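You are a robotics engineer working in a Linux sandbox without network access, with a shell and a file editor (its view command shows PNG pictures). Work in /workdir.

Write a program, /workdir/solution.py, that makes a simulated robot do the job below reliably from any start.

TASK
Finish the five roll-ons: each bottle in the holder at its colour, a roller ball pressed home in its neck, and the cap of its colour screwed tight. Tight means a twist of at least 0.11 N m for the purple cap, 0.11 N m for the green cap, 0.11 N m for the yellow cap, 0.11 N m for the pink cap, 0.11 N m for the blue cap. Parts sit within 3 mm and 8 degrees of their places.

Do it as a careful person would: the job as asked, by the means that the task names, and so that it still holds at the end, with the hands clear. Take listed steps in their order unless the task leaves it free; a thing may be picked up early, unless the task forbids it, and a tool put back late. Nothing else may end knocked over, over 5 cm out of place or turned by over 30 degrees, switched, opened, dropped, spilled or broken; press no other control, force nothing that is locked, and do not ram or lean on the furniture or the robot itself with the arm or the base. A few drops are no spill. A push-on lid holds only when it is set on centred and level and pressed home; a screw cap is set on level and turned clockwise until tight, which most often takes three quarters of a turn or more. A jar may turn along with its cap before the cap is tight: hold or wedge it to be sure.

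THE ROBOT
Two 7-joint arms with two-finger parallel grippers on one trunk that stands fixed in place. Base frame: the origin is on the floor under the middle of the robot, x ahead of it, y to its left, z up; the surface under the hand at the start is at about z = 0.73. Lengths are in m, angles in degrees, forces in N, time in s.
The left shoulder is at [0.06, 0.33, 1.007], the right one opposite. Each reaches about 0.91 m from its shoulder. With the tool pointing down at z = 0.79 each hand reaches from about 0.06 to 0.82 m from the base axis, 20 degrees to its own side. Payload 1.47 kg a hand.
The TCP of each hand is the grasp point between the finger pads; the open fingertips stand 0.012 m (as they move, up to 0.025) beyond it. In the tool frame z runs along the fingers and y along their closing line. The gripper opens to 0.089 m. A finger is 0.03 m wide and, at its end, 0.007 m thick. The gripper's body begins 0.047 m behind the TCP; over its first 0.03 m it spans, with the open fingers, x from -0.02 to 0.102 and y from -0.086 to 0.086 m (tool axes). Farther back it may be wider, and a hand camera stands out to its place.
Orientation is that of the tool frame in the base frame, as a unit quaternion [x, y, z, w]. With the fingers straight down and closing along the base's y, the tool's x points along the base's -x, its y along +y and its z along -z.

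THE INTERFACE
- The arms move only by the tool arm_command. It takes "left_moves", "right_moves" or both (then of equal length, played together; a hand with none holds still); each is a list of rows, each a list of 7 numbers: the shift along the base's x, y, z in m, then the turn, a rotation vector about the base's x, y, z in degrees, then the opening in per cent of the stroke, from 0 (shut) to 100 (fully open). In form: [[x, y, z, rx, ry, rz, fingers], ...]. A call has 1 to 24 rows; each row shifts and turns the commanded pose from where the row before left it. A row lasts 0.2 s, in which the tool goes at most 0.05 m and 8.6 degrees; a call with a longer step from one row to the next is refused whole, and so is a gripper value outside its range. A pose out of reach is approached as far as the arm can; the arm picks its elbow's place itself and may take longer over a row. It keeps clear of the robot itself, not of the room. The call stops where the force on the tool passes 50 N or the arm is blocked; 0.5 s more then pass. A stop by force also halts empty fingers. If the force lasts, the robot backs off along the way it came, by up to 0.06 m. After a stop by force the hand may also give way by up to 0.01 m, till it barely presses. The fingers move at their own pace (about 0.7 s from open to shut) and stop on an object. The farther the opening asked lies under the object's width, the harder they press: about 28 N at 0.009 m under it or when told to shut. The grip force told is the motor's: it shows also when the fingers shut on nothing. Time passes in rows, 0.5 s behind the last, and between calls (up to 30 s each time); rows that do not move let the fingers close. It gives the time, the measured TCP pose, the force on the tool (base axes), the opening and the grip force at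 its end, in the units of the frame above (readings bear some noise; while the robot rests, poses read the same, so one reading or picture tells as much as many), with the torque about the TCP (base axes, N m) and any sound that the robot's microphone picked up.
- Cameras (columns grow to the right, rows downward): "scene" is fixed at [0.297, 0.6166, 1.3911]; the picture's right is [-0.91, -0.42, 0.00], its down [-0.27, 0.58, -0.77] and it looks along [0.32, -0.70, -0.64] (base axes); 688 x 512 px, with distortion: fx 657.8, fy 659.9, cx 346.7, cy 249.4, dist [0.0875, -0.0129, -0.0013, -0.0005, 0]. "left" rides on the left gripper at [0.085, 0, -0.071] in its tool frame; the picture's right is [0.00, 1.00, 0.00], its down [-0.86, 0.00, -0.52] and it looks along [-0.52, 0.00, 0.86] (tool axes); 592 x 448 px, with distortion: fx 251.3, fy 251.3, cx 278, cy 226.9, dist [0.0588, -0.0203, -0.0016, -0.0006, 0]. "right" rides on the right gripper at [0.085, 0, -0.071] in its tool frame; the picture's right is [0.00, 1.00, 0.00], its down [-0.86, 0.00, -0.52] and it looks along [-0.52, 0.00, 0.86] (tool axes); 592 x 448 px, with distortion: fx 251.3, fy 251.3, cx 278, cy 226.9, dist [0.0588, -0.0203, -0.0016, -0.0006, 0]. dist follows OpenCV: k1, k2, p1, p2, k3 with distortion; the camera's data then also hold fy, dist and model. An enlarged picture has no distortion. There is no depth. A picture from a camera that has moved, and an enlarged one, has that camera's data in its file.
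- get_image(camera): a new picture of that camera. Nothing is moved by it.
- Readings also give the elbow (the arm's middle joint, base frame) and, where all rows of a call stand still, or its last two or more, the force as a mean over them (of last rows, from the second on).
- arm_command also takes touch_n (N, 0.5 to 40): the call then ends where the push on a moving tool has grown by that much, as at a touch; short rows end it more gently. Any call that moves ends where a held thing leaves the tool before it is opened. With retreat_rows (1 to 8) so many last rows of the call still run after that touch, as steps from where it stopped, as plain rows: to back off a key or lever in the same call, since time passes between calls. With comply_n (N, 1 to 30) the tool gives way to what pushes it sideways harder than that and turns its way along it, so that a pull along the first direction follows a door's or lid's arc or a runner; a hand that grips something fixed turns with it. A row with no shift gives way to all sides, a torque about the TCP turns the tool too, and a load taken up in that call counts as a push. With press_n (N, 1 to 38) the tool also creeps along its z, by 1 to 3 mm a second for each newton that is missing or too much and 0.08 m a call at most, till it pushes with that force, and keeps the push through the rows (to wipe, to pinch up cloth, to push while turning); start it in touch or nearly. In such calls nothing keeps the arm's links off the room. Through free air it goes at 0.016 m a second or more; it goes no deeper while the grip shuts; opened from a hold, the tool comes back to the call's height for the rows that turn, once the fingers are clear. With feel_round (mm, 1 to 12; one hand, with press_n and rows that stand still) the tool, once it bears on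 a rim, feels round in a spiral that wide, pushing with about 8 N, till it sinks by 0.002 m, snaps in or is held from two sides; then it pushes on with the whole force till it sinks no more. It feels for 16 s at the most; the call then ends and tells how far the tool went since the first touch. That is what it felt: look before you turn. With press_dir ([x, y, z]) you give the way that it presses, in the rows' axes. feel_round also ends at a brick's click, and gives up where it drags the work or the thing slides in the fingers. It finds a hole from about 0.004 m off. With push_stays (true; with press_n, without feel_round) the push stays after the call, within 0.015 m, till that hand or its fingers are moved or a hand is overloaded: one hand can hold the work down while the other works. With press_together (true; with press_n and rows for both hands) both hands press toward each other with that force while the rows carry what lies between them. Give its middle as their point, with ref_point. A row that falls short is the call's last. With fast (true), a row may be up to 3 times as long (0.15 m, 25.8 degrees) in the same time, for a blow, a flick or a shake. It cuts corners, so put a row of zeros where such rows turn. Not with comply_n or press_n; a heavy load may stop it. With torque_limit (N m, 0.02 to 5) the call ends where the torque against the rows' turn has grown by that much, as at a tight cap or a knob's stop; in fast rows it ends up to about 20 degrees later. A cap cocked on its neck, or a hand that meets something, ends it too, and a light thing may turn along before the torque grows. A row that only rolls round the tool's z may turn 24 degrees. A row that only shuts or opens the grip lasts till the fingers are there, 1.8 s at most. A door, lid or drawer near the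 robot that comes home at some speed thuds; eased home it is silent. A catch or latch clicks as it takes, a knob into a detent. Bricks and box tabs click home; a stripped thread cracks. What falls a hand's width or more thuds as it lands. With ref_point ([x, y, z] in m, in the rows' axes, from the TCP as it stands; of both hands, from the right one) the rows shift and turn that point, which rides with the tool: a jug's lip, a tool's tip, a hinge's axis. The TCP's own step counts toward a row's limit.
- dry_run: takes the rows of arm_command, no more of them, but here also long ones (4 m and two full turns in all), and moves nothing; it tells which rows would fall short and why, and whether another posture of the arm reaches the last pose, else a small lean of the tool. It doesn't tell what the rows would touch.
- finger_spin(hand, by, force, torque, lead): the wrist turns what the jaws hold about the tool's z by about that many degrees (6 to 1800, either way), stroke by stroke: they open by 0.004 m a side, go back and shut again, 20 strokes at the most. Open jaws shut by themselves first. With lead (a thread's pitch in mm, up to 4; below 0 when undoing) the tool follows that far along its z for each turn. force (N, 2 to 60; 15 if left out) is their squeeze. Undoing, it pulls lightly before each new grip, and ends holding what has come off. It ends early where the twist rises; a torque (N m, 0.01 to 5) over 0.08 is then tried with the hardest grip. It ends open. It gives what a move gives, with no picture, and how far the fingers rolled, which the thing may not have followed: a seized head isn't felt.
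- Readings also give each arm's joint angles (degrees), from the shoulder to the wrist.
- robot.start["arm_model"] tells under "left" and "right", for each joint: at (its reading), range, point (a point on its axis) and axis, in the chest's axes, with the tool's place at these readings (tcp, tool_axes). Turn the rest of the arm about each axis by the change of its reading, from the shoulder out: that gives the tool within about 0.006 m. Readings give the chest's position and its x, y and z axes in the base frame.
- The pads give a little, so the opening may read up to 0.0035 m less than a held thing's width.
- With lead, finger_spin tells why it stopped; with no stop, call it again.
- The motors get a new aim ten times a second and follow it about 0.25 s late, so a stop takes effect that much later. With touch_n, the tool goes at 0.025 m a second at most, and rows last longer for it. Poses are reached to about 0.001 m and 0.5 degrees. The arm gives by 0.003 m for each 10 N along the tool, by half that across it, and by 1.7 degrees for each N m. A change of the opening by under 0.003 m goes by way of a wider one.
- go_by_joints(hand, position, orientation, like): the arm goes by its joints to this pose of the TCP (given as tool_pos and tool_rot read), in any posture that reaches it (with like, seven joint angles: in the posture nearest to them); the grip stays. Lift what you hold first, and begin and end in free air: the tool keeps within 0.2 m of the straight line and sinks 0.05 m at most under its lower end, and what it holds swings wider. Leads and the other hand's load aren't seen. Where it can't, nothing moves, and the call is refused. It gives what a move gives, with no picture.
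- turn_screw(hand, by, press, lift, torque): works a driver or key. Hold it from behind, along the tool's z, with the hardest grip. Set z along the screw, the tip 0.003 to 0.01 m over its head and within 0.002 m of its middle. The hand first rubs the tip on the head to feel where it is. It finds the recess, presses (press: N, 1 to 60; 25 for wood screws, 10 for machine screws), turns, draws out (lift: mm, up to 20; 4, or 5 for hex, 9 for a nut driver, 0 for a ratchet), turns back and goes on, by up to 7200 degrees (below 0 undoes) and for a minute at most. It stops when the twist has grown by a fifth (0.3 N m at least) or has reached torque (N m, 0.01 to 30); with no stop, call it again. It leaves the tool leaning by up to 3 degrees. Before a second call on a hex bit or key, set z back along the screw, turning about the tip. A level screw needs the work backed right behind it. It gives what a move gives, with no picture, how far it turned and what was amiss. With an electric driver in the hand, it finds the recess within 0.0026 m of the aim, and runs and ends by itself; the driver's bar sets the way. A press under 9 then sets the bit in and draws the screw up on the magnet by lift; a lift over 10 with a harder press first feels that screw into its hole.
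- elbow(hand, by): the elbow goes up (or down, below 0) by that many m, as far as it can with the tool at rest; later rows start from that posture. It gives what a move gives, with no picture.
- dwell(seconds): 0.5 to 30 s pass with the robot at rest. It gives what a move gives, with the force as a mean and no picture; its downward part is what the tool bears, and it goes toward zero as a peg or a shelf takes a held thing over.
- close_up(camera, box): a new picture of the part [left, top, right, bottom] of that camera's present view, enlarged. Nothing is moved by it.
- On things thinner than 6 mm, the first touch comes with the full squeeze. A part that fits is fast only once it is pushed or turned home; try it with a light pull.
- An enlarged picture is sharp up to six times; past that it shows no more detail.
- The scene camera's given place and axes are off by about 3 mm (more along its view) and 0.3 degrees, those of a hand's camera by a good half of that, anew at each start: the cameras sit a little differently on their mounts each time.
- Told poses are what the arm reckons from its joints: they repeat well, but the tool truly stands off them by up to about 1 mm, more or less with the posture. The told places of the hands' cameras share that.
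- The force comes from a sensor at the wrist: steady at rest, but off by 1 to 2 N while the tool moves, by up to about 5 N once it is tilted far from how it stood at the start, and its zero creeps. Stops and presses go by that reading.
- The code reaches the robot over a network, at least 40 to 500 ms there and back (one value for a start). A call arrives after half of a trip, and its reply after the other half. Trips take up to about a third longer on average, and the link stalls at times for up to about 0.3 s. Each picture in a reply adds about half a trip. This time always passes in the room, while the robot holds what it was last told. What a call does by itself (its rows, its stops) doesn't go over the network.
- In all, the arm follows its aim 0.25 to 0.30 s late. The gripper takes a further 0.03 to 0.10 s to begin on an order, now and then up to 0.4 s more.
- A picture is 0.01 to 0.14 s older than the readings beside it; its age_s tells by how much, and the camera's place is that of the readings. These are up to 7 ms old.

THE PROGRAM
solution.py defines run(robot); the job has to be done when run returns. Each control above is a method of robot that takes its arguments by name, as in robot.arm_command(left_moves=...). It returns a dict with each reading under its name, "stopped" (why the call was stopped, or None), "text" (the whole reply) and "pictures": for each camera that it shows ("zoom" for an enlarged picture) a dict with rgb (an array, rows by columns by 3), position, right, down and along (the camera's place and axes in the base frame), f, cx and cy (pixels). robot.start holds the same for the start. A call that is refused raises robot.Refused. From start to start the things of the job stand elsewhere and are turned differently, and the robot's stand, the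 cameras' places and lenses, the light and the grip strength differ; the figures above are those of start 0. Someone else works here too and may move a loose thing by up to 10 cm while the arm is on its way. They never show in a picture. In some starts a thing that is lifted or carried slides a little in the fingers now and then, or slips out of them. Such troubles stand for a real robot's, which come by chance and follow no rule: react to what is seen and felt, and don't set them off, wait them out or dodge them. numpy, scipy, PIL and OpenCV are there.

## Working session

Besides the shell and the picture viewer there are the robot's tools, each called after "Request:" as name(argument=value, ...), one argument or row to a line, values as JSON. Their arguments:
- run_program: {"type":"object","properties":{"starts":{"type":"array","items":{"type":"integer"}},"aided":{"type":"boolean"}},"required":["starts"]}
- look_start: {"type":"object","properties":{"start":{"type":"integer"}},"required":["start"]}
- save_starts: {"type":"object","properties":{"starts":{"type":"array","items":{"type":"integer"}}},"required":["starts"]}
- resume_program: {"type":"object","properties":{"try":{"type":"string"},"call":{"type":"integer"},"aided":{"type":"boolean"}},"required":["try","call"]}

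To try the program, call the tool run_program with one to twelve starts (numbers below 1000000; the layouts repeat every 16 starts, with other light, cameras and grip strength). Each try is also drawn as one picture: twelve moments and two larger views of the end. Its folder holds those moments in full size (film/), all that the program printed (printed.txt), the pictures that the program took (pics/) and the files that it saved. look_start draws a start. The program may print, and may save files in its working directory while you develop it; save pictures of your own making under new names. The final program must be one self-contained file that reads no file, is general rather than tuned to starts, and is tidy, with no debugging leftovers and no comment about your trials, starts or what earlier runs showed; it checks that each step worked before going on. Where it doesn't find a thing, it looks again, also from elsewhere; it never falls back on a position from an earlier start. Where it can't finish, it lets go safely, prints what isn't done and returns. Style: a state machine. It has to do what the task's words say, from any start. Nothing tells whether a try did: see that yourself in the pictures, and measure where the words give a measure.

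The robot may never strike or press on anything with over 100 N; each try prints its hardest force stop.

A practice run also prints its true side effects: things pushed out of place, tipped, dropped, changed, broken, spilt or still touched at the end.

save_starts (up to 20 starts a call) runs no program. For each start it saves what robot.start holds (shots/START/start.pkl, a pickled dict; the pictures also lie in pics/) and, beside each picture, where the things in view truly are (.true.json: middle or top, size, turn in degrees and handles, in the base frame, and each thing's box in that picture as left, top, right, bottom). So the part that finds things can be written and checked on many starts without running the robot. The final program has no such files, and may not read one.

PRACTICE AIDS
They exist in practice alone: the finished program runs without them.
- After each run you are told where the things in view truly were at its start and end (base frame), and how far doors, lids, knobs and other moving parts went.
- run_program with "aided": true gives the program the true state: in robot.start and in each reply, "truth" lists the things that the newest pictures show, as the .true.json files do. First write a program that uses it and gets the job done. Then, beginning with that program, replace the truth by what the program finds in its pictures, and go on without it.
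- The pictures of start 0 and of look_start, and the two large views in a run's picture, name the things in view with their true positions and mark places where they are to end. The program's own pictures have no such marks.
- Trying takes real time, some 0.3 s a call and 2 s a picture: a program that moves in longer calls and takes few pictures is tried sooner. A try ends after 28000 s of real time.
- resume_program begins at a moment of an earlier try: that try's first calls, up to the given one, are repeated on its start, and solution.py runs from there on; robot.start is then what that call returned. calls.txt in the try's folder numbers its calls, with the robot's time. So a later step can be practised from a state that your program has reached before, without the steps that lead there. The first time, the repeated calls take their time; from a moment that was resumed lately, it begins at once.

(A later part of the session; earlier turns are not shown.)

View /workdir/runs/002_start10/pics/000_scene.png

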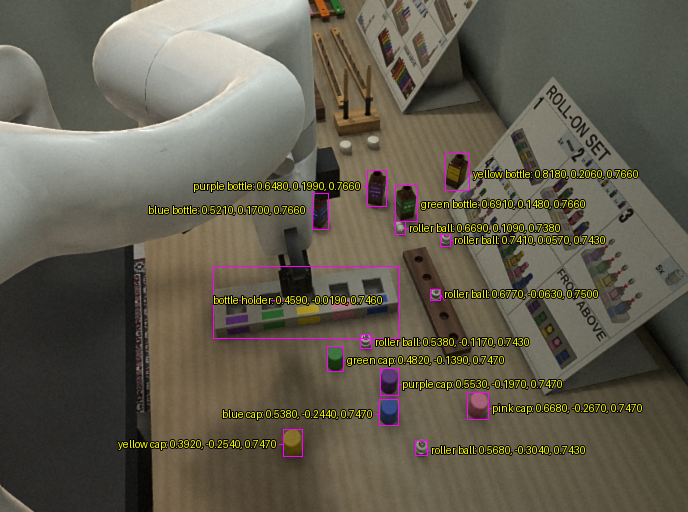

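```bash
cd /workdir; python3 -c "
import cv2,numpy as np
ims=[np.hstack([cv2.imread(f'shots/{s}/pics/000_{c}.png') for c in ['right','left']]) for s in [4,10,11]]
cv2.imwrite('tmp/h.png',np.vstack(ims))
"; ls runs/*; ls runs/*/pics
```

```text
pics
000_left.json
000_left.png
000_right.json
000_right.png
000_scene.json
000_scene.png
```

View /workdir/tmp/h.png

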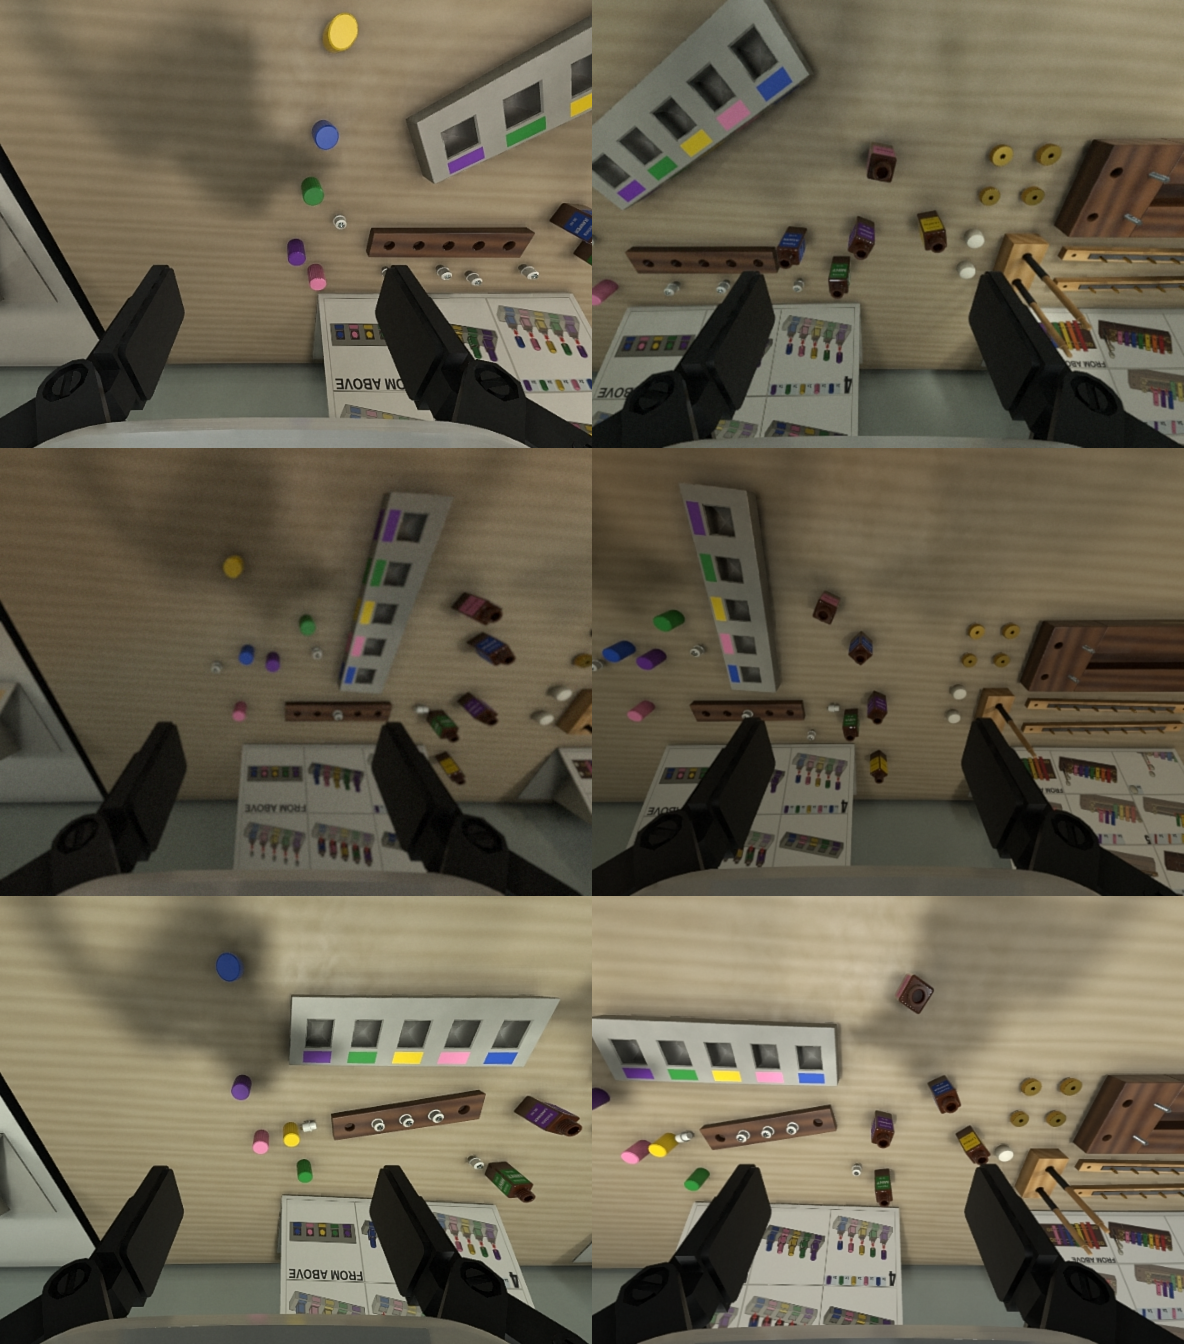

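```bash
cd /workdir; cat > base.py <<'EOF'
import numpy as np, cv2, pickle, time
from scipy.spatial.transform import Rotation as Rot
def Rz(a): return Rot.from_euler('z',a,degrees=True).as_matrix()
def Ry(a): return Rot.from_euler('y',a,degrees=True).as_matrix()
def Rx(a): return Rot.from_euler('x',a,degrees=True).as_matrix()
DOWN=np.diag([-1.,1,-1])
class B:
    def __init__(s,robot):
        s.r=robot; s.last=dict(robot.start); s.g={'left':100,'right':100}
    def upd(s,o):
        s.last.update({k:v for k,v in o.items()}); return o
    def pose(s,h):
        return np.array(s.last[h+'_tool_pos']),Rot.from_quat(s.last[h+'_tool_rot']).as_matrix()
    def move(s,h,p=None,R=None,g=None,step=0.045,**kw):
        p0,R0=s.pose(h)
        p=p0 if p is None else np.array(p,float); R=R0 if R is None else R
        if g is not None: s.g[h]=g
        rv=np.degrees(Rot.from_matrix(R@R0.T).as_rotvec()); d=p-p0
        n=int(max(1,np.ceil(np.linalg.norm(d)/step),np.ceil(np.linalg.norm(rv)/8.4)))
        rows=[[*(d/n),*(rv/n),s.g[h]]]*n
        while rows:
            o=s.upd(s.r.arm_command(**{h+'_moves':[list(map(float,r)) for r in rows[:24]]},**kw)); rows=rows[24:]
            if o['stopped']: break
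        q,Q=s.pose(h)
        print('move',h,np.round(p,4),'err',np.round((q-p)*1000,1),round(np.degrees(Rot.from_matrix(Q@R.T).magnitude()),2),o['stopped'],s.last[h+'_joint angles'],'F',s.last[h+'_force'],'w',s.last[h+'_grip_width'],'t',o['t'])
        return o
EOF
cat base.py > solution.py; cat >> solution.py <<'EOF'
def proj(pic,P):
    d=np.array(P)-pic['position']; z=d@pic['along']
    return pic['cx']+pic['f']*(d@pic['right'])/z, pic['cy']+pic['f']*(d@pic['down'])/z
def run(robot):
    b=B(robot)
    import os; print(os.getcwd(), os.listdir('.'))
    print(robot.start['truth'][:2] if isinstance(robot.start['truth'],list) else robot.start['truth'])
    o=robot.close_up(camera='scene',box=[0,10,300,340]); print(o.keys(),o['text']); z=o['pictures']['zoom']; print({k:(v if k!='rgb' else v.shape) for k,v in z.items()})
    o=robot.close_up(camera='scene',box=[140,270,254,390]);z=o['pictures']['zoom']; print({k:(v if k!='rgb' else v.shape) for k,v in z.items()})
    o=b.move('left',[0.45,0.35,1.0]); print(o['text'], o['pictures'].keys())
    def look(h,P,half):
        o=robot.get_image(camera=h); pic=o['pictures'][h]
        for Q in P:
            u,v=proj(pic,Q)
            z=robot.close_up(camera=h,box=[int(u-half),int(v-half),int(u+half),int(v+half)])['pictures']['zoom']; print({k:(v if k!='rgb' else v.shape) for k,v in z.items()})
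    b.move('right',[0.62,-0.1,0.88],DOWN)
    look('right',[[0.626,0.008,0.762],[0.632,-0.05,0.762],[0.537,-0.022,0.75],[0.576,-0.205,0.747]],60)
    b.move('right',[0.69,-0.08,0.82],DOWN)
    look('right',[[0.736,-0.067,0.75],[0.791,0.0,0.743]],50)
    b.move('right',[0.45,-0.3,1.0],DOWN)
    b.move('left',[0.47,0.257,0.84],DOWN)
    look('left',[[0.512,0.257,0.77],[0.611,0.298,0.77]],60)
    b.move('left',[0.47,0.257,0.9],DOWN)
    b.move('left',[0.68,0.147,0.88],DOWN)
    look('left',[[0.733,0.147,0.738]],40)
    for x in [0.7,0.72,0.74,0.76,0.8]:
        p,R=b.pose('left')
        o=robot.dry_run(left_moves=[[x-p[0],0-p[1],0.745-p[2],0,0,0,100]]); print(x,o['text'])
    print(o.keys())
EOF
```

```text
(no output)
```

Request:
run_program(
  starts=[0],
  aided=true,
)

```text
start 0: the program ran to its end; ended at 22 s after 27 calls; force stops 0; side effects: none; picture: runs/003_start0/film.png
truly, at the start (base frame, m): bottle holder middle [0.626, 0.008, 0.746], turned -84.0 degrees; purple bottle middle [0.512, 0.257, 0.766], turned 12.0 degrees; green bottle middle [0.76, 0.149, 0.766], turned -21.0 degrees; yellow bottle middle [0.611, 0.298, 0.766], turned 4.0 degrees; pink bottle middle [0.381, 0.098, 0.766], turned 137.0 degrees; blue bottle middle [0.721, 0.22, 0.766], turned 87.0 degrees; roller ball middle [0.733, 0.147, 0.738], turned 152.0 degrees; purple cap middle [0.625, -0.272, 0.747], turned 103.0 degrees; roller ball middle [0.791, 0.031, 0.743], turned -69.0 degrees; green cap middle [0.576, -0.205, 0.747], turned 19.0 degrees; roller ball middle [0.796, -0.026, 0.743], turned -120.0 degrees; yellow cap middle [0.537, -0.022, 0.747], turned 162.0 degrees; roller ball middle [0.736, -0.067, 0.75], turned 93.0 degrees; pink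 cap middle [0.648, -0.217, 0.747], turned 123.0 degrees; roller ball middle [0.738, -0.108, 0.75], turned 93.0 degrees; blue cap middle [0.461, -0.255, 0.747], turned 59.0 degrees
truly, at the end (base frame, m): bottle holder middle [0.626, 0.008, 0.746], turned -84.0 degrees; purple bottle middle [0.512, 0.257, 0.766], turned 12.0 degrees; green bottle middle [0.76, 0.149, 0.766], turned -21.0 degrees; yellow bottle middle [0.611, 0.298, 0.766], turned 4.0 degrees; pink bottle middle [0.381, 0.098, 0.766], turned 137.0 degrees; blue bottle middle [0.721, 0.22, 0.766], turned 87.0 degrees; roller ball middle [0.733, 0.147, 0.738], turned 152.0 degrees; purple cap middle [0.625, -0.272, 0.747], turned 103.0 degrees; roller ball middle [0.791, 0.031, 0.743], turned -69.0 degrees; green cap middle [0.576, -0.205, 0.747], turned 19.0 degrees; roller ball middle [0.796, -0.026, 0.743], turned -120.0 degrees; yellow cap middle [0.537, -0.022, 0.747], turned 162.0 degrees; roller ball middle [0.736, -0.067, 0.75], turned 93.0 degrees; pink cap middle [0.648, -0.217, 0.747], turned 123.0 degrees; roller ball middle [0.738, -0.108, 0.75], turned 93.0 degrees; blue cap middle [0.461, -0.255, 0.747], turned 59.0 degrees
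 6.2e-03]), 'down': array([ 0.853 , -0.0029,  0.5218]), 'along': array([ 0.5218,  0.0055, -0.853 ]), 'f': 1150.2, 'cx': -109.8, 'cy': -195.0, 'age_s': 0.029, 'rgb': (450, 592, 3)}
move right [ 0.45 -0.3   1.  ] err [-0.8 -0.4 -0.6] 0.23 None [50.1, -22.1, -40.1, 128.0, -14.9, 69.9, -162.4] F [0.3, 0.0, 0.0] w 0.0888 t 12.8
move left [0.47  0.257 0.84 ] err [-0.3  0.7  0.6] 0.0 None [33.6, 1.5, -23.6, 138.4, 0.9, 40.2, -170.7] F [0.1, -0.1, 0.4] w 0.0888 t 15.4
{'position': array([0.3841, 0.2575, 0.911 ]), 'right': array([ 1.0e-04,  1.0e+00, -1.3e-03]), 'down': array([8.562e-01, 5.000e-04, 5.166e-01]), 'along': array([ 0.5166, -0.0012, -0.8562]), 'f': 950.3, 'cx': 299.5, 'cy': 41.1, 'age_s': 0.041, 'rgb': (450, 592, 3)}
{'position': array([0.3841, 0.2575, 0.9109]), 'right': array([ 2.0e-04,  1.0e+00, -1.2e-03]), 'down': array([8.562e-01, 5.000e-04, 5.166e-01]), 'along': array([ 0.5166, -0.0011, -0.8562]), 'f': 970.8, 'cx': 135.6, 'cy': -256.9, 'age_s': 0.019, 'rgb': (450, 592, 3)}
move left [0.47  0.257 0.9  ] err [ 0.   1.1 -0.7] 0.11 None [33.1, -5.5, -22.9, 134.5, -2.8, 50.6, -167.8] F [0.0, 0.1, 0.0] w 0.0888 t 17.8
move left [0.68  0.147 0.88 ] err [ 0.2 -0.4  0.3] 0.2 None [28.8, 41.0, -18.2, 74.6, 12.9, 66.4, -170.3] F [0.3, -0.2, 0.4] w 0.0888 t 19.8
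{'position': array([0.5945, 0.1451, 0.9507]), 'right': array([ 1.0e-04,  1.0e+00, -1.3e-03]), 'down': array([8.562e-01, 6.000e-04, 5.167e-01]), 'along': array([ 0.5167, -0.0011, -0.8562]), 'f': 1416.9, 'cx': 290.2, 'cy': 173.8, 'age_s': 0.034, 'rgb': (450, 592, 3)}
0.7 every row is in reach
0.72 left hand would fall short: row 1 (row 1: the arm is stretched; short by 0.027 m and 0.0 degrees; no clear posture reaches the last pose from here; it does with the tool turned by [0.0, -30.0, 0.0] degrees about the base axes)
0.74 left hand would fall short: row 1 (row 1: the arm is stretched; short by 0.056 m and 0.0 degrees; no clear posture reaches the last pose from here; it does with the tool turned by [0.0, -30.0, 0.0] degrees about the base axes)
0.76 left hand would fall short: row 1 (row 1: the arm is stretched; short by 0.082 m and 0.0 degrees; no clear posture reaches the last pose from here; it does with the tool turned by [0.0, -30.0, 0.0] degrees about the base axes)
0.8 left hand would fall short: row 1 (row 1: the arm is stretched; short by 0.123 m and 0.0 degrees; no clear posture reaches the last pose from here)
dict_keys(['stopped', 'text', 'left hand would fall short', 'truth', 'pictures'])
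```

```bash
cd /workdir/runs/003_start0; ls . pics film; cut -c1-420 printed.txt; cat calls.txt | cut -c1-200
```

```text
.:
calls.txt
film
film.png
pics
printed.txt
solution.py

film:
00_0s.png
01_0s.png
02_5s.png
03_5s.png
04_5s.png
05_13s.png
06_13s.png
07_18s.png
08_18s.png
09_18s.png
10_22s.png
11_22s.png

pics:
000_left.json
000_left.png
000_right.json
000_right.png
000_scene.json
000_scene.png
001_zoom.json
001_zoom.png
002_zoom.json
002_zoom.png
006_right.json
006_right.png
007_zoom.json
007_zoom.png
008_zoom.json
008_zoom.png
009_zoom.json
009_zoom.png
010_zoom.json
010_zoom.png
012_right.json
012_right.png
013_zoom.json
013_zoom.png
014_zoom.json
014_zoom.png
018_left.json
018_left.png
019_zoom.json
019_zoom.png
020_zoom.json
020_zoom.png
024_left.json
024_left.png
025_zoom.json
025_zoom.png
/workdir/runs/003_start0 ['.link', 'solution.py', 'printed.txt', 'pics']
[{'name': 'bottle holder', 'centre': [0.626, 0.008, 0.746], 'size': [0.304, 0.08, 0.032], 'yaw': -84.0, 'tilt': 0, 'foot_top_z': [0.73, 0.762]}, {'name': 'purple bottle', 'centre': [0.512, 0.257, 0.766], 'size': [0.03, 0.03, 0.072], 'yaw': 12.0, 'tilt': 0, 'foot_top_z': [0.73, 0.802]}]
dict_keys(['stopped', 'text', '1.56 times; it has an f, cx and cy of its own', 'truth', 'pictures']) 1.56 times; it has an f, cx and cy of its own
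{'position': array([0.297 , 0.6166, 1.3911]), 'right': array([-0.9087, -0.4175,  0.    ]), 'down': array([-0.2685,  0.5843, -0.7659]), 'along': array([ 0.3198, -0.6959, -0.643 ]), 'f': 1029.1, 'cx': 549.7, 'cy': 368.5, 'age_s': 0.068, 'rgb': (510, 688, 3)}
{'position': array([0.297 , 0.6166, 1.3911]), 'right': array([-0.9087, -0.4175,  0.    ]), 'down': array([-0.2685,  0.5843, -0.7659]), 'along': array([ 0.3198, -0.6959, -0.643 ]), 'f': 2814.7, 'cx': 979.6, 'cy': -87.5, 'age_s': 0.069, 'rgb': (510, 688, 3)}
move left [0.45 0.35 1.  ] err [ 0.5 -0.8  0.3] 0.0 None [28.0, -18.5, -27.4, 128.0, -9.0, 68.8, -174.9] F [0.3, 0.0, 0.0] w 0.0888 t 3.3
t: 3.3
left_tool_pos: [0.4505, 0.3492, 1.0003]
left_tool_rot: [0.0, 1.0, 0.0, 0.0]
left_force: [0.3, 0.0, 0.0]
left_wrist_torque: [0.0, 0.05, 0.01]
left_grip_width: 0.0888
left_grip_force: 0.1
left_joint angles: [28.0, -18.5, -27.4, 128.0, -9.0, 68.8, -174.9]
left_elbow: [0.028, 0.374, 1.2999]
right_tool_pos: [0.424, -0.1865, 1.0106]
right_tool_rot: [0.0, 1.0, 0.0, 0.0]
right_force: [0.5, -0.1, -0.3]
right_wrist_torque: [0.0, 0.08, 0.01]
right_grip_width: 0.0888
right_grip_force: 0.0
right_joint angles: [81.4, -28.0, -50.3, 125.8, -22.1, 74.2, -139.0]
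right_elbow: [0.0839, -0.4433, 1.2811]
left joints allow a turn about the tool's z of: [0.0, -360.0]
chest position: [0.0001, 0.0, 1.0072]
chest axes: [[1.0, 0.0, 0.0], [0.0, 1.0, 0.0], [0.0, 0.0, 1.0]] dict_keys([])
move right [ 0.62 -0.1   0.88] err [ 0.5 -0.3 -0.7] 0.49 None [54.9, 38.9, -43.3, 87.8, 28.2, 65.1, -174.3] F [0.2, 0.3, 0.1] w 0.0888 t 5.3
{'position': array([ 0.5357, -0.1002,  0.9495]), 'right': array([ 6.0e-04,  1.0e+00, -3.1e-03]), 'down': array([0.8576, 0.0012, 0.5143]), 'along': array([ 0.5143, -0.0029, -0.8576]), 'f': 952.3, 'cx': -190.2, 'cy': 310.2, 'age_s': 0.038, 'rgb': (450, 592, 3)}
{'position': array([ 0.5357, -0.1003,  0.9495]), 'right': array([ 7.e-04,  1.e+00, -3.e-03]), 'down': array([0.8576, 0.001 , 0.5142]), 'along': array([ 0.5142, -0.003 , -0.8576]), 'f': 947.6, 'cx': 72.3, 'cy': 287.9, 'age_s': 0.039, 'rgb': (450, 592, 3)}
{'position': array([ 0.5357, -0.1002,  0.9495]), 'right': array([ 7.0e-04,  1.0e+00, -3.1e-03]), 'down': array([0.8577, 0.0011, 0.5141]), 'along': array([ 0.5141, -0.003 , -0.8577]), 'f': 979.2, 'cx': -140.0, 'cy': 786.8, 'age_s': 0.026, 'rgb': (450, 592, 3)}
{'position': array([ 0.5357, -0.1002,  0.9495]), 'right': array([ 7.0e-04,  1.0e+00, -3.2e-03]), 'down': array([0.8577, 0.0011, 0.5141]), 'along': array([ 0.5141, -0.0031, -0.8577]), 'f': 963.9, 'cx': 799.7, 'cy': 564.8, 'age_s': 0.037, 'rgb': (450, 592, 3)}
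move right [ 0.69 -0.08  0.82] err [0.2 0.1 1.1] 0.58 None [42.1, 56.1, -35.8, 65.1, 32.0, 67.6, -173.0] F [0.4, -0.1, 0.9] w 0.0888 t 8.8
{'position': array([ 0.6039, -0.0809,  0.8894]), 'right': array([-6.0e-04,  1.0e+00,  6.1e-03]), 'down': array([ 0.8531, -0.0026,  0.5216]), 'along': array([ 0.5216,  0.0055, -0.8531]), 'f': 1140.5, 'cx': 219.2, 'cy': -14.2, 'age_s': 0.018, 'rgb': (450, 592, 3)}
{'position': array([ 0.6039, -0.0809,  0.8895]), 'right': array([-4.0e-04,  1.0e+00,  6.2e-03]), 'down': array([ 0.853 , -0.0029,  0.5218]), 'along': array([ 0.5218,  0.0055, -0.853 ]), 'f': 1150.2, 'cx': -109.8, 'cy': -195.0, 'age_s': 0.029, 'rgb': (450, 592, 3)}
move right [ 0.45 -0.3   1.  ] err [-0.8 -0.4 -0.6] 0.23 None [50.1, -22.1, -40.1, 128.0, -14.9, 69.9, -162.4] F [0.3, 0.0, 0.0] w 0.0888 t 12.8
move left [0.47  0.257 0.84 ] err [-0.3  0.7  0.6] 0.0 None [33.6, 1.5, -23.6, 138.4, 0.9, 40.2, -170.7] F [0.1, -0.1, 0.4] w 0.0888 t 15.4
{'position': array([0.3841, 0.2575, 0.911 ]), 'right': array([ 1.0e-04,  1.0e+00, -1.3e-03]), 'down': array([8.562e-01, 5.000e-04, 5.166e-01]), 'along': array([ 0.5166, -0.0012, -0.8562]), 'f': 950.3, 'cx': 299.5, 'cy': 41.1, 'age_s': 0.041, 'rgb': (450, 592, 3)}
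{'position': array([0.3841, 0.2575, 0.9109]), 'right': array([ 2.0e-04,  1.0e+00, -1.2e-03]), 'down': array([8.562e-01, 5.000e-04, 5.166e-01]), 'along': array([ 0.5166, -0.0011, -0.8562]), 'f': 970.8, 'cx': 135.6, 'cy': -256.9, 'age_s': 0.019, 'rgb': (450, 592, 3)}
move left [0.47  0.257 0.9  ] err [ 0.   1.1 -0.7] 0.11 None [33.1, -5.5, -22.9, 134.5, -2.8, 50.6, -167.8] F [0.0, 0.1, 0.0] w 0.0888 t 17.8
move left [0.68  0.147 0.88 ] err [ 0.2 -0.4  0.3] 0.2 None [28.8, 41.0, -18.2, 74.6, 12.9, 66.4, -170.3] F [0.3, -0.2, 0.4] w 0.0888 t 19.8
{'position': array([0.5945, 0.1451, 0.9507]), 'right': array([ 1.0e-04,  1.0e+00, -1.3e-03]), 'down': array([8.562e-01, 6.000e-04, 5.167e-01]), 'along': array([ 0.5167, -0.0011, -0.8562]), 'f': 1416.9, 'cx': 290.2, 'cy': 173.8, 'age_s': 0.034, 'rgb': (450, 592, 3)}
0.7 every row is in reach
0.72 left hand would fall short: row 1 (row 1: the arm is stretched; short by 0.027 m and 0.0 degrees; no clear posture reaches the last pose from here; it does with the tool turned by [0.0, -30.0, 0.0] degrees about the base axes)
0.74 left hand would fall short: row 1 (row 1: the arm is stretched; short by 0.056 m and 0.0 degrees; no clear posture reaches the last pose from here; it does with the tool turned by [0.0, -30.0, 0.0] degrees about the base axes)
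0.76 left hand would fall short: row 1 (row 1: the arm is stretched; short by 0.082 m and 0.0 degrees; no clear posture reaches the last pose from here; it does with the tool turned by [0.0, -30.0, 0.0] degrees about the base axes)
0.8 left hand would fall short: row 1 (row 1: the arm is stretched; short by 0.123 m and 0.0 degrees; no clear posture reaches the last pose from here)
dict_keys(['stopped', 'text', 'left hand would fall short', 'truth', 'pictures'])
1 0.2 s close_up
2 0.6 s close_up
3 3.3 s arm_command
4 5.3 s arm_command
5 5.6 s get_image
6 6.0 s close_up
7 6.4 s close_up
8 6.8 s close_up
9 7.2 s close_up
10 8.8 s arm_command
11 9.1 s get_image
12 9.4 s close_up
13 9.9 s close_up
14 12.8 s arm_command
15 15.4 s arm_command
16 15.6 s get_image
17 16.0 s close_up
18 16.4 s close_up
19 17.8 s arm_command
20 19.8 s arm_command
21 20.1 s get_image
22 20.5 s close_up
23 20.9 s dry_run
24 21.2 s dry_run
25 21.5 s dry_run
26 21.7 s dry_run
27 22.0 s dry_run
```

View /workdir/runs/003_start0/film.png

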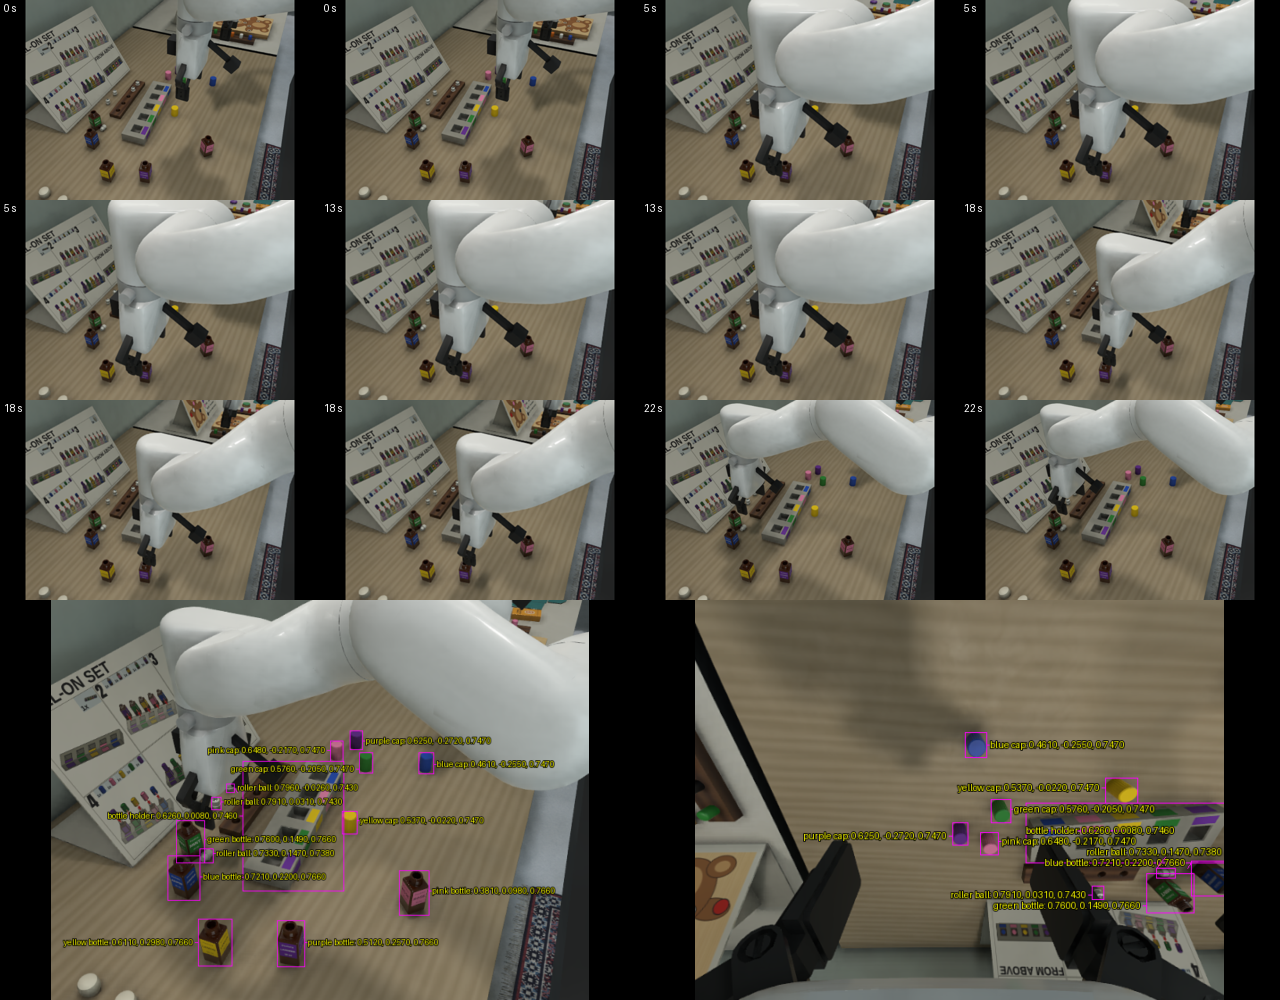

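```bash
cd /workdir; cat > mont.py <<'EOF'
import sys,cv2,numpy as np
def mont(files,out,cols=2,w=None,label=True):
    ims=[]
    for f in files:
        im=cv2.imread(f) if isinstance(f,str) else f
        if w: im=cv2.resize(im,(w,int(im.shape[0]*w/im.shape[1])),interpolation=cv2.INTER_AREA)
        im=im.copy()
        if label and isinstance(f,str): cv2.putText(im,f.split('/')[-1],(3,14),0,0.5,(0,255,255),1)
        ims.append(im)
    H=max(i.shape[0] for i in ims); W=max(i.shape[1] for i in ims)
    rows=(len(ims)+cols-1)//cols
    M=np.zeros((rows*H,cols*W,3),np.uint8)
    for k,i in enumerate(ims): M[k//cols*H:k//cols*H+i.shape[0],k%cols*W:k%cols*W+i.shape[1]]=i
    cv2.imwrite(out,M)
if __name__=='__main__':
    mont(sys.argv[4:],sys.argv[1],int(sys.argv[2]),int(sys.argv[3]) or None)
EOF
P=runs/003_start0/pics; python3 mont.py tmp/a.png 2 0 $P/001_zoom.png $P/002_zoom.png $P/007_zoom.png $P/008_zoom.png;  python3 mont.py tmp/b.png 2 0 $P/009_zoom.png $P/013_zoom.png $P/014_zoom.png $P/019_zoom.png $P/020_zoom.png $P/025_zoom.png
```

```text
(no output)
```

View /workdir/tmp/a.png

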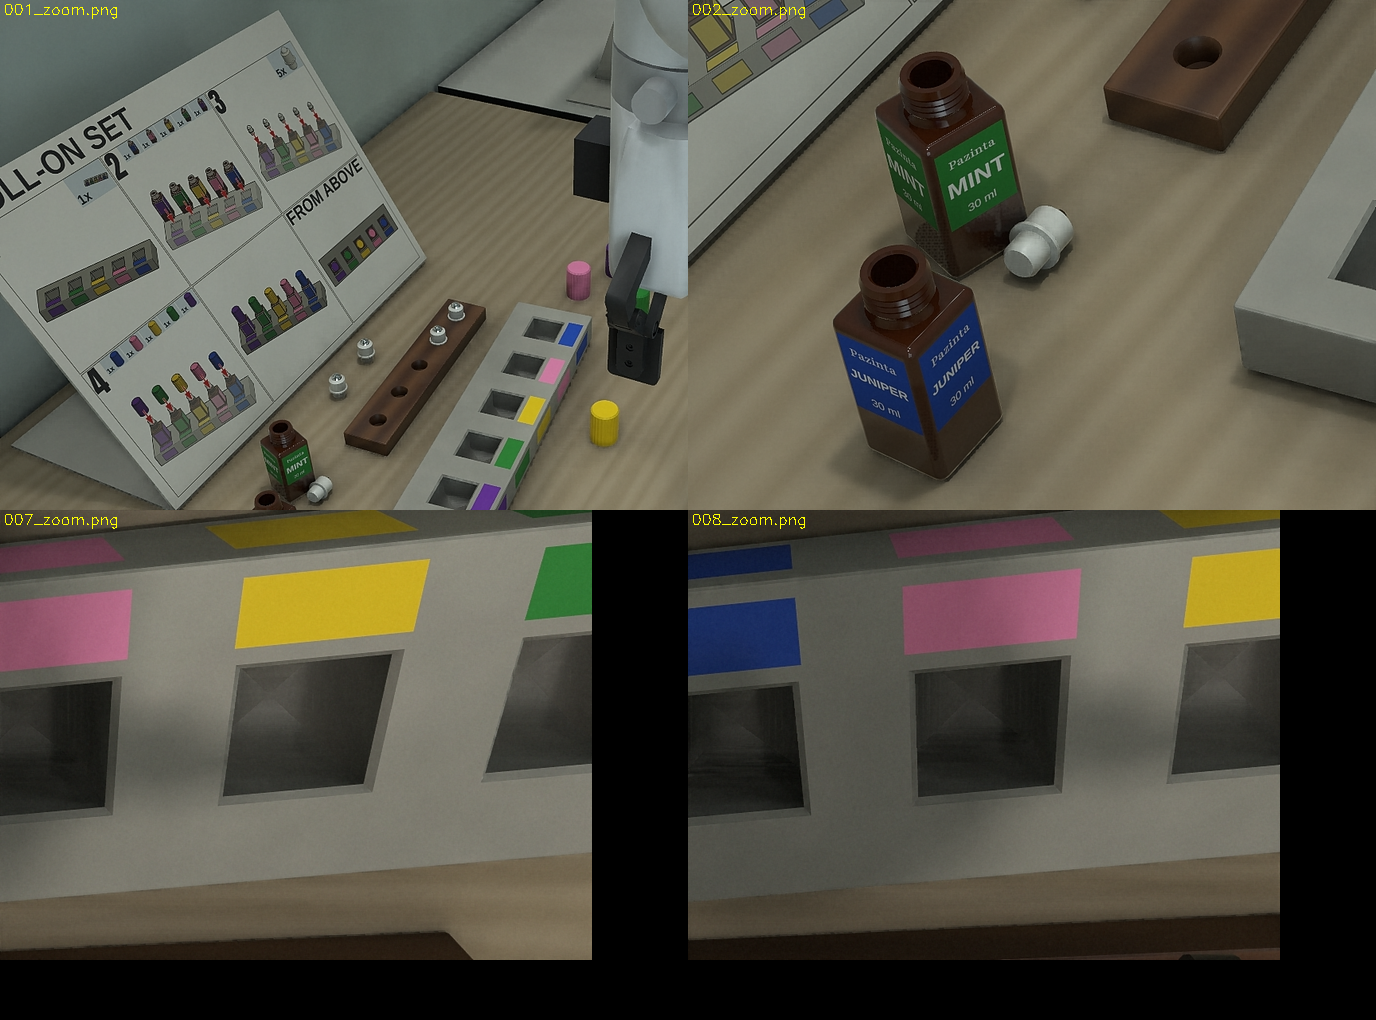

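View /workdir/tmp/b.png

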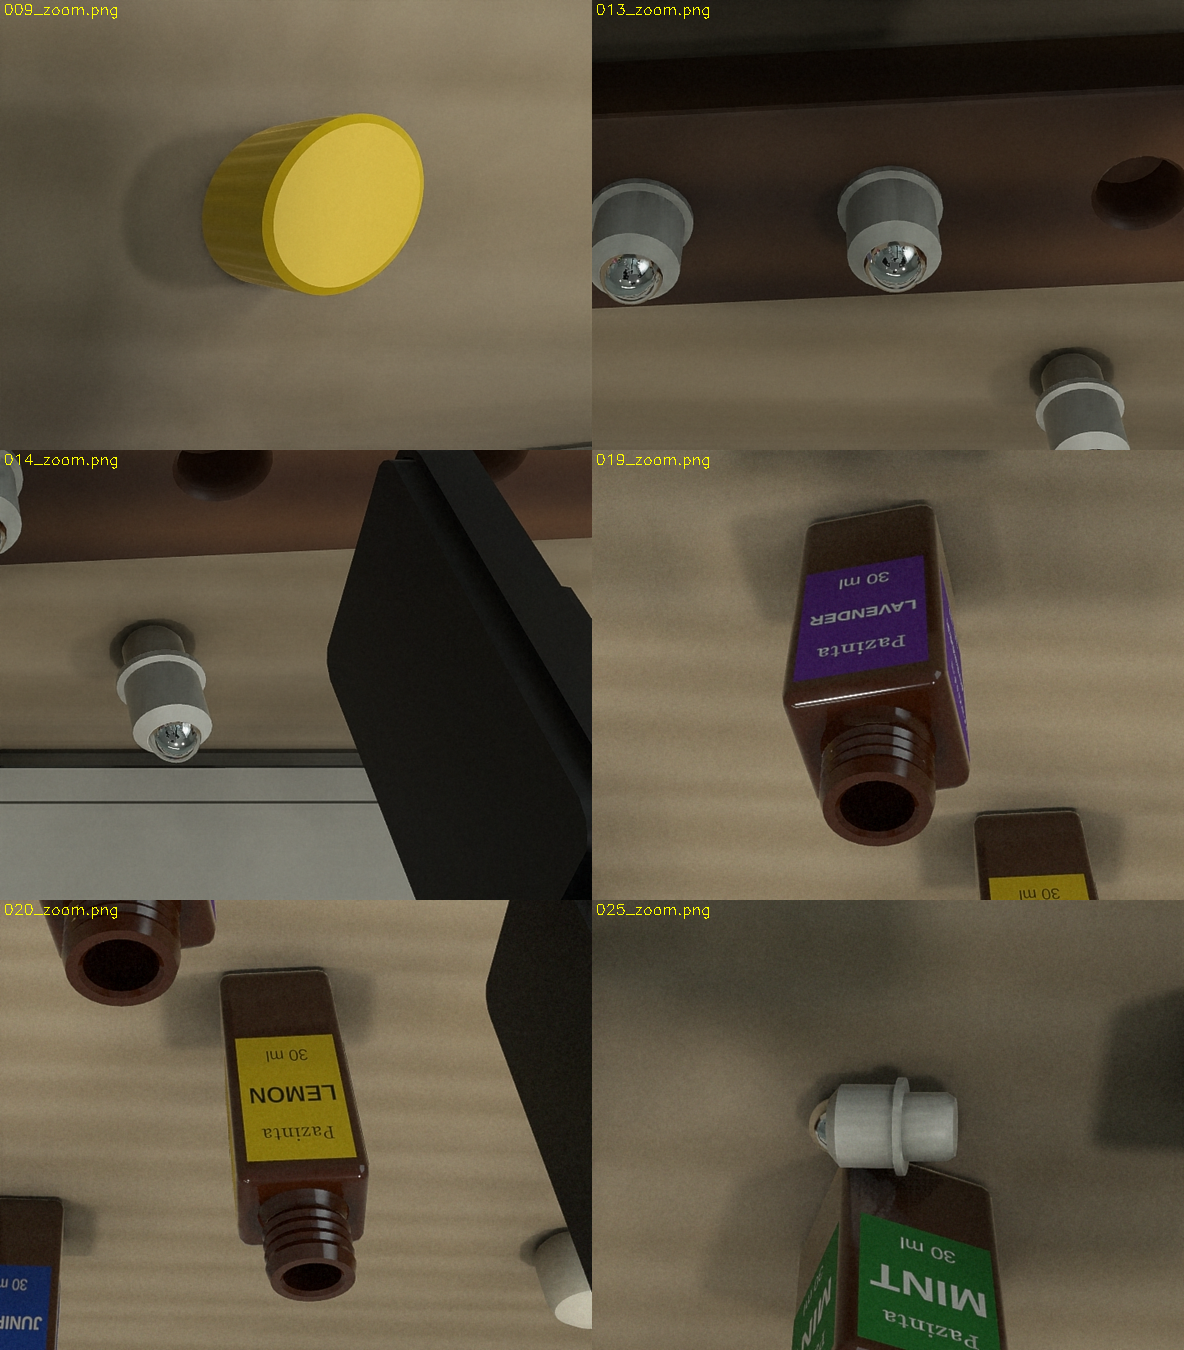

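```bash
cd /workdir; cat base.py > solution.py; cat >> solution.py <<'EOF'
def proj(pic,P):
    d=np.array(P)-pic['position']; z=d@pic['along']
    return pic['cx']+pic['f']*(d@pic['right'])/z, pic['cy']+pic['f']*(d@pic['down'])/z
def run(robot):
    b=B(robot); log=[]
    sc=robot.start['pictures']['scene']
    b.move('left',[0.25,0.45,1.0],Rz(60)@DOWN)
    # finger reach
    b.move('right',[0.36,-0.1,0.80],DOWN)
    for g in [100,80,60,45,34,28,17,8,0]:
        b.move('right',[0.36,-0.1,0.765],DOWN,g=g); b.move('right',g=g)
        o=b.move('right',[0.36,-0.1,0.735],DOWN,step=0.002,touch_n=3)
        o=b.upd(robot.dwell(seconds=0.5))
        print('TIP',g,o['right_grip_width'],o['right_tool_pos'],o['right_force'])
        b.move('right',[0.36,-0.1,0.765],DOWN)
    b.move('right',[0.4,-0.1,0.95],DOWN)
    b.move('right',None,Rz(-90)@DOWN)
    P=np.array([0.47,0.14,0.98])
    v=P-sc['position']; v/=np.linalg.norm(v)
    z=np.array([0,0,-1.]); z-=v*(z@v); z/=np.linalg.norm(z)
    def snap(tag,half=(170,130),off=0.09):
        p,R=b.pose('right')
        u,w=proj(sc,p-off*R[:,2])
        box=[int(max(0,u-half[0])),int(max(0,w-half[1])),int(min(687,u+half[0])),int(min(511,w+half[1]))]
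        o=robot.close_up(camera='scene',box=box)
        log.append((tag,p,R,b.last['right_grip_width'],o['pictures']['zoom']))
    x0=v; y0=np.cross(z,x0); R0=np.array([x0,y0,z]).T
    for a in [0,90]:
        R=R0@Rz(a)
        b.move('right',P,R,g=100); b.move('right')
        snap(f'wide{a}',(260,200),0.13)
        for g in [100,45,20,0]:
            b.move('right',g=g); b.move('right',g=g)
            snap(f'f{a}_{g}',(130,100),0.03)
            if a==0:
                p,R=b.pose('right'); log.append((f'own{g}',p,R,b.last['right_grip_width'],robot.get_image(camera='right')['pictures']['right']))
    pickle.dump(log,open('log.pkl','wb'))
EOF
```

```text
(no output)
```

Request:
run_program(
  starts=[0],
)

```text
start 0: the program ran to its end; ended at 106 s after 83 calls; force stops 0; side effects: none; picture: runs/004_start0/film.png
truly, at the start (base frame, m): bottle holder middle [0.626, 0.008, 0.746], turned -84.0 degrees; purple bottle middle [0.512, 0.257, 0.766], turned 12.0 degrees; green bottle middle [0.76, 0.149, 0.766], turned -21.0 degrees; yellow bottle middle [0.611, 0.298, 0.766], turned 4.0 degrees; pink bottle middle [0.381, 0.098, 0.766], turned 137.0 degrees; blue bottle middle [0.721, 0.22, 0.766], turned 87.0 degrees; roller ball middle [0.733, 0.147, 0.738], turned 152.0 degrees; purple cap middle [0.625, -0.272, 0.747], turned 103.0 degrees; roller ball middle [0.791, 0.031, 0.743], turned -69.0 degrees; green cap middle [0.576, -0.205, 0.747], turned 19.0 degrees; roller ball middle [0.796, -0.026, 0.743], turned -120.0 degrees; yellow cap middle [0.537, -0.022, 0.747], turned 162.0 degrees; roller ball middle [0.736, -0.067, 0.75], turned 93.0 degrees; pink cap middle [0.648, -0.217, 0.747], turned 123.0 degrees; roller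 ball middle [0.738, -0.108, 0.75], turned 93.0 degrees; blue cap middle [0.461, -0.255, 0.747], turned 59.0 degrees
truly, at the end (base frame, m): bottle holder middle [0.626, 0.008, 0.746], turned -84.0 degrees; purple bottle middle [0.512, 0.257, 0.766], turned 12.0 degrees; green bottle middle [0.76, 0.149, 0.766], turned -21.0 degrees; yellow bottle middle [0.611, 0.298, 0.766], turned 4.0 degrees; pink bottle middle [0.381, 0.098, 0.766], turned 137.0 degrees; blue bottle middle [0.721, 0.22, 0.766], turned 87.0 degrees; roller ball middle [0.733, 0.147, 0.738], turned 152.0 degrees; purple cap middle [0.625, -0.272, 0.747], turned 103.0 degrees; roller ball middle [0.791, 0.031, 0.743], turned -69.0 degrees; green cap middle [0.576, -0.205, 0.747], turned 19.0 degrees; roller ball middle [0.796, -0.026, 0.743], turned -120.0 degrees; yellow cap middle [0.537, -0.022, 0.747], turned 162.0 degrees; roller ball middle [0.736, -0.067, 0.75], turned 93.0 degrees; pink cap middle [0.648, -0.217, 0.747], turned 123.0 degrees; roller ball middle [0.738, -0.108, 0.75], turned 93.0 degrees; blue cap middle [0.461, -0.255, 0.747], turned 59.0 degrees
9798] err [0. 0. 0.] 0.0 None [73.2, 27.2, -44.7, 94.7, 62.6, 69.8, 76.9] F [0.0, -0.2, -0.3] w 0.0888 t 80.2
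move right [0.4693 0.1404 0.9798] err [0. 0. 0.] 0.0 None [73.2, 27.2, -44.7, 94.7, 62.6, 69.8, 76.9] F [0.3, 0.0, -0.6] w 0.0888 t 81.2
move right [0.4693 0.1404 0.9798] err [ 0.  -0.1  0. ] 0.16 None [73.2, 27.2, -44.7, 94.7, 62.6, 69.8, 76.9] F [0.2, 0.0, -0.7] w 0.0404 t 83.5
move right [0.4693 0.1403 0.9798] err [0. 0. 0.] 0.0 None [73.2, 27.2, -44.7, 94.7, 62.6, 69.8, 76.9] F [0.4, -0.2, -0.5] w 0.0404 t 84.5
move right [0.4693 0.1403 0.9798] err [0. 0. 0.] 0.0 None [73.2, 27.2, -44.7, 94.7, 62.6, 69.8, 76.9] F [0.1, 0.4, -0.6] w 0.0172 t 86.5
move right [0.4693 0.1403 0.9798] err [0. 0. 0.] 0.0 None [73.2, 27.2, -44.7, 94.7, 62.6, 69.8, 76.9] F [0.3, 0.0, -0.8] w 0.0172 t 87.5
move right [0.4693 0.1403 0.9798] err [0. 0. 0.] 0.0 None [73.2, 27.2, -44.7, 94.7, 62.6, 69.8, 76.9] F [0.2, -0.1, -0.7] w 0.0 t 89.5
move right [0.4693 0.1403 0.9798] err [0. 0. 0.] 0.0 None [73.2, 27.2, -44.7, 94.7, 62.6, 69.8, 76.9] F [0.2, 0.0, -0.6] w 0.0 t 90.5
move right [0.47 0.14 0.98] err [ 0.9 -0.3  0.7] 0.35 None [77.0, 29.8, -50.9, 93.8, 65.8, 73.0, 166.6] F [-0.1, 0.0, -0.9] w 0.0888 t 94.3
move right [0.4709 0.1397 0.9807] err [-0.2  0.  -0.2] 0.16 None [77.0, 29.8, -50.9, 93.8, 65.7, 73.0, 166.5] F [0.0, 0.3, -0.6] w 0.0888 t 95.3
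move right [0.4707 0.1397 0.9805] err [0. 0. 0.] 0.0 None [77.0, 29.8, -50.9, 93.8, 65.7, 73.0, 166.5] F [0.1, -0.3, -0.8] w 0.0888 t 96.8
move right [0.4707 0.1397 0.9805] err [-0.1  0.1  0.1] 0.0 None [77.0, 29.8, -50.9, 93.8, 65.7, 73.0, 166.5] F [0.1, -0.1, -0.8] w 0.0888 t 97.8
move right [0.4706 0.1398 0.9806] err [-0.4  1.1 -0.3] 0.0 None [77.1, 29.8, -50.8, 93.7, 65.8, 73.0, 166.6] F [-0.1, -0.3, -0.8] w 0.04 t 99.6
move right [0.4702 0.1409 0.9803] err [ 0.1 -0.1  0.1] 0.0 None [77.0, 29.8, -50.9, 93.7, 65.8, 73.0, 166.6] F [0.1, -0.2, -0.6] w 0.04 t 100.6
move right [0.4703 0.1408 0.9804] err [ 0.2 -0.9  0.1] 0.0 None [77.0, 29.8, -50.9, 93.8, 65.7, 73.0, 166.5] F [-0.3, -0.1, -0.8] w 0.018 t 102.2
move right [0.4705 0.1399 0.9805] err [0.  0.1 0. ] 0.0 None [77.0, 29.8, -50.9, 93.8, 65.7, 73.0, 166.5] F [-0.5, -0.2, -0.9] w 0.018 t 103.2
move right [0.4705 0.14   0.9805] err [ 0.  -0.1  0. ] 0.0 None [77.0, 29.8, -50.9, 93.8, 65.7, 73.0, 166.5] F [-0.1, -0.5, -0.7] w 0.0 t 104.9
move right [0.4705 0.1399 0.9805] err [0. 0. 0.] 0.0 None [77.0, 29.8, -50.9, 93.8, 65.7, 73.0, 166.5] F [-0.3, -0.3, -0.9] w 0.0 t 105.9
```

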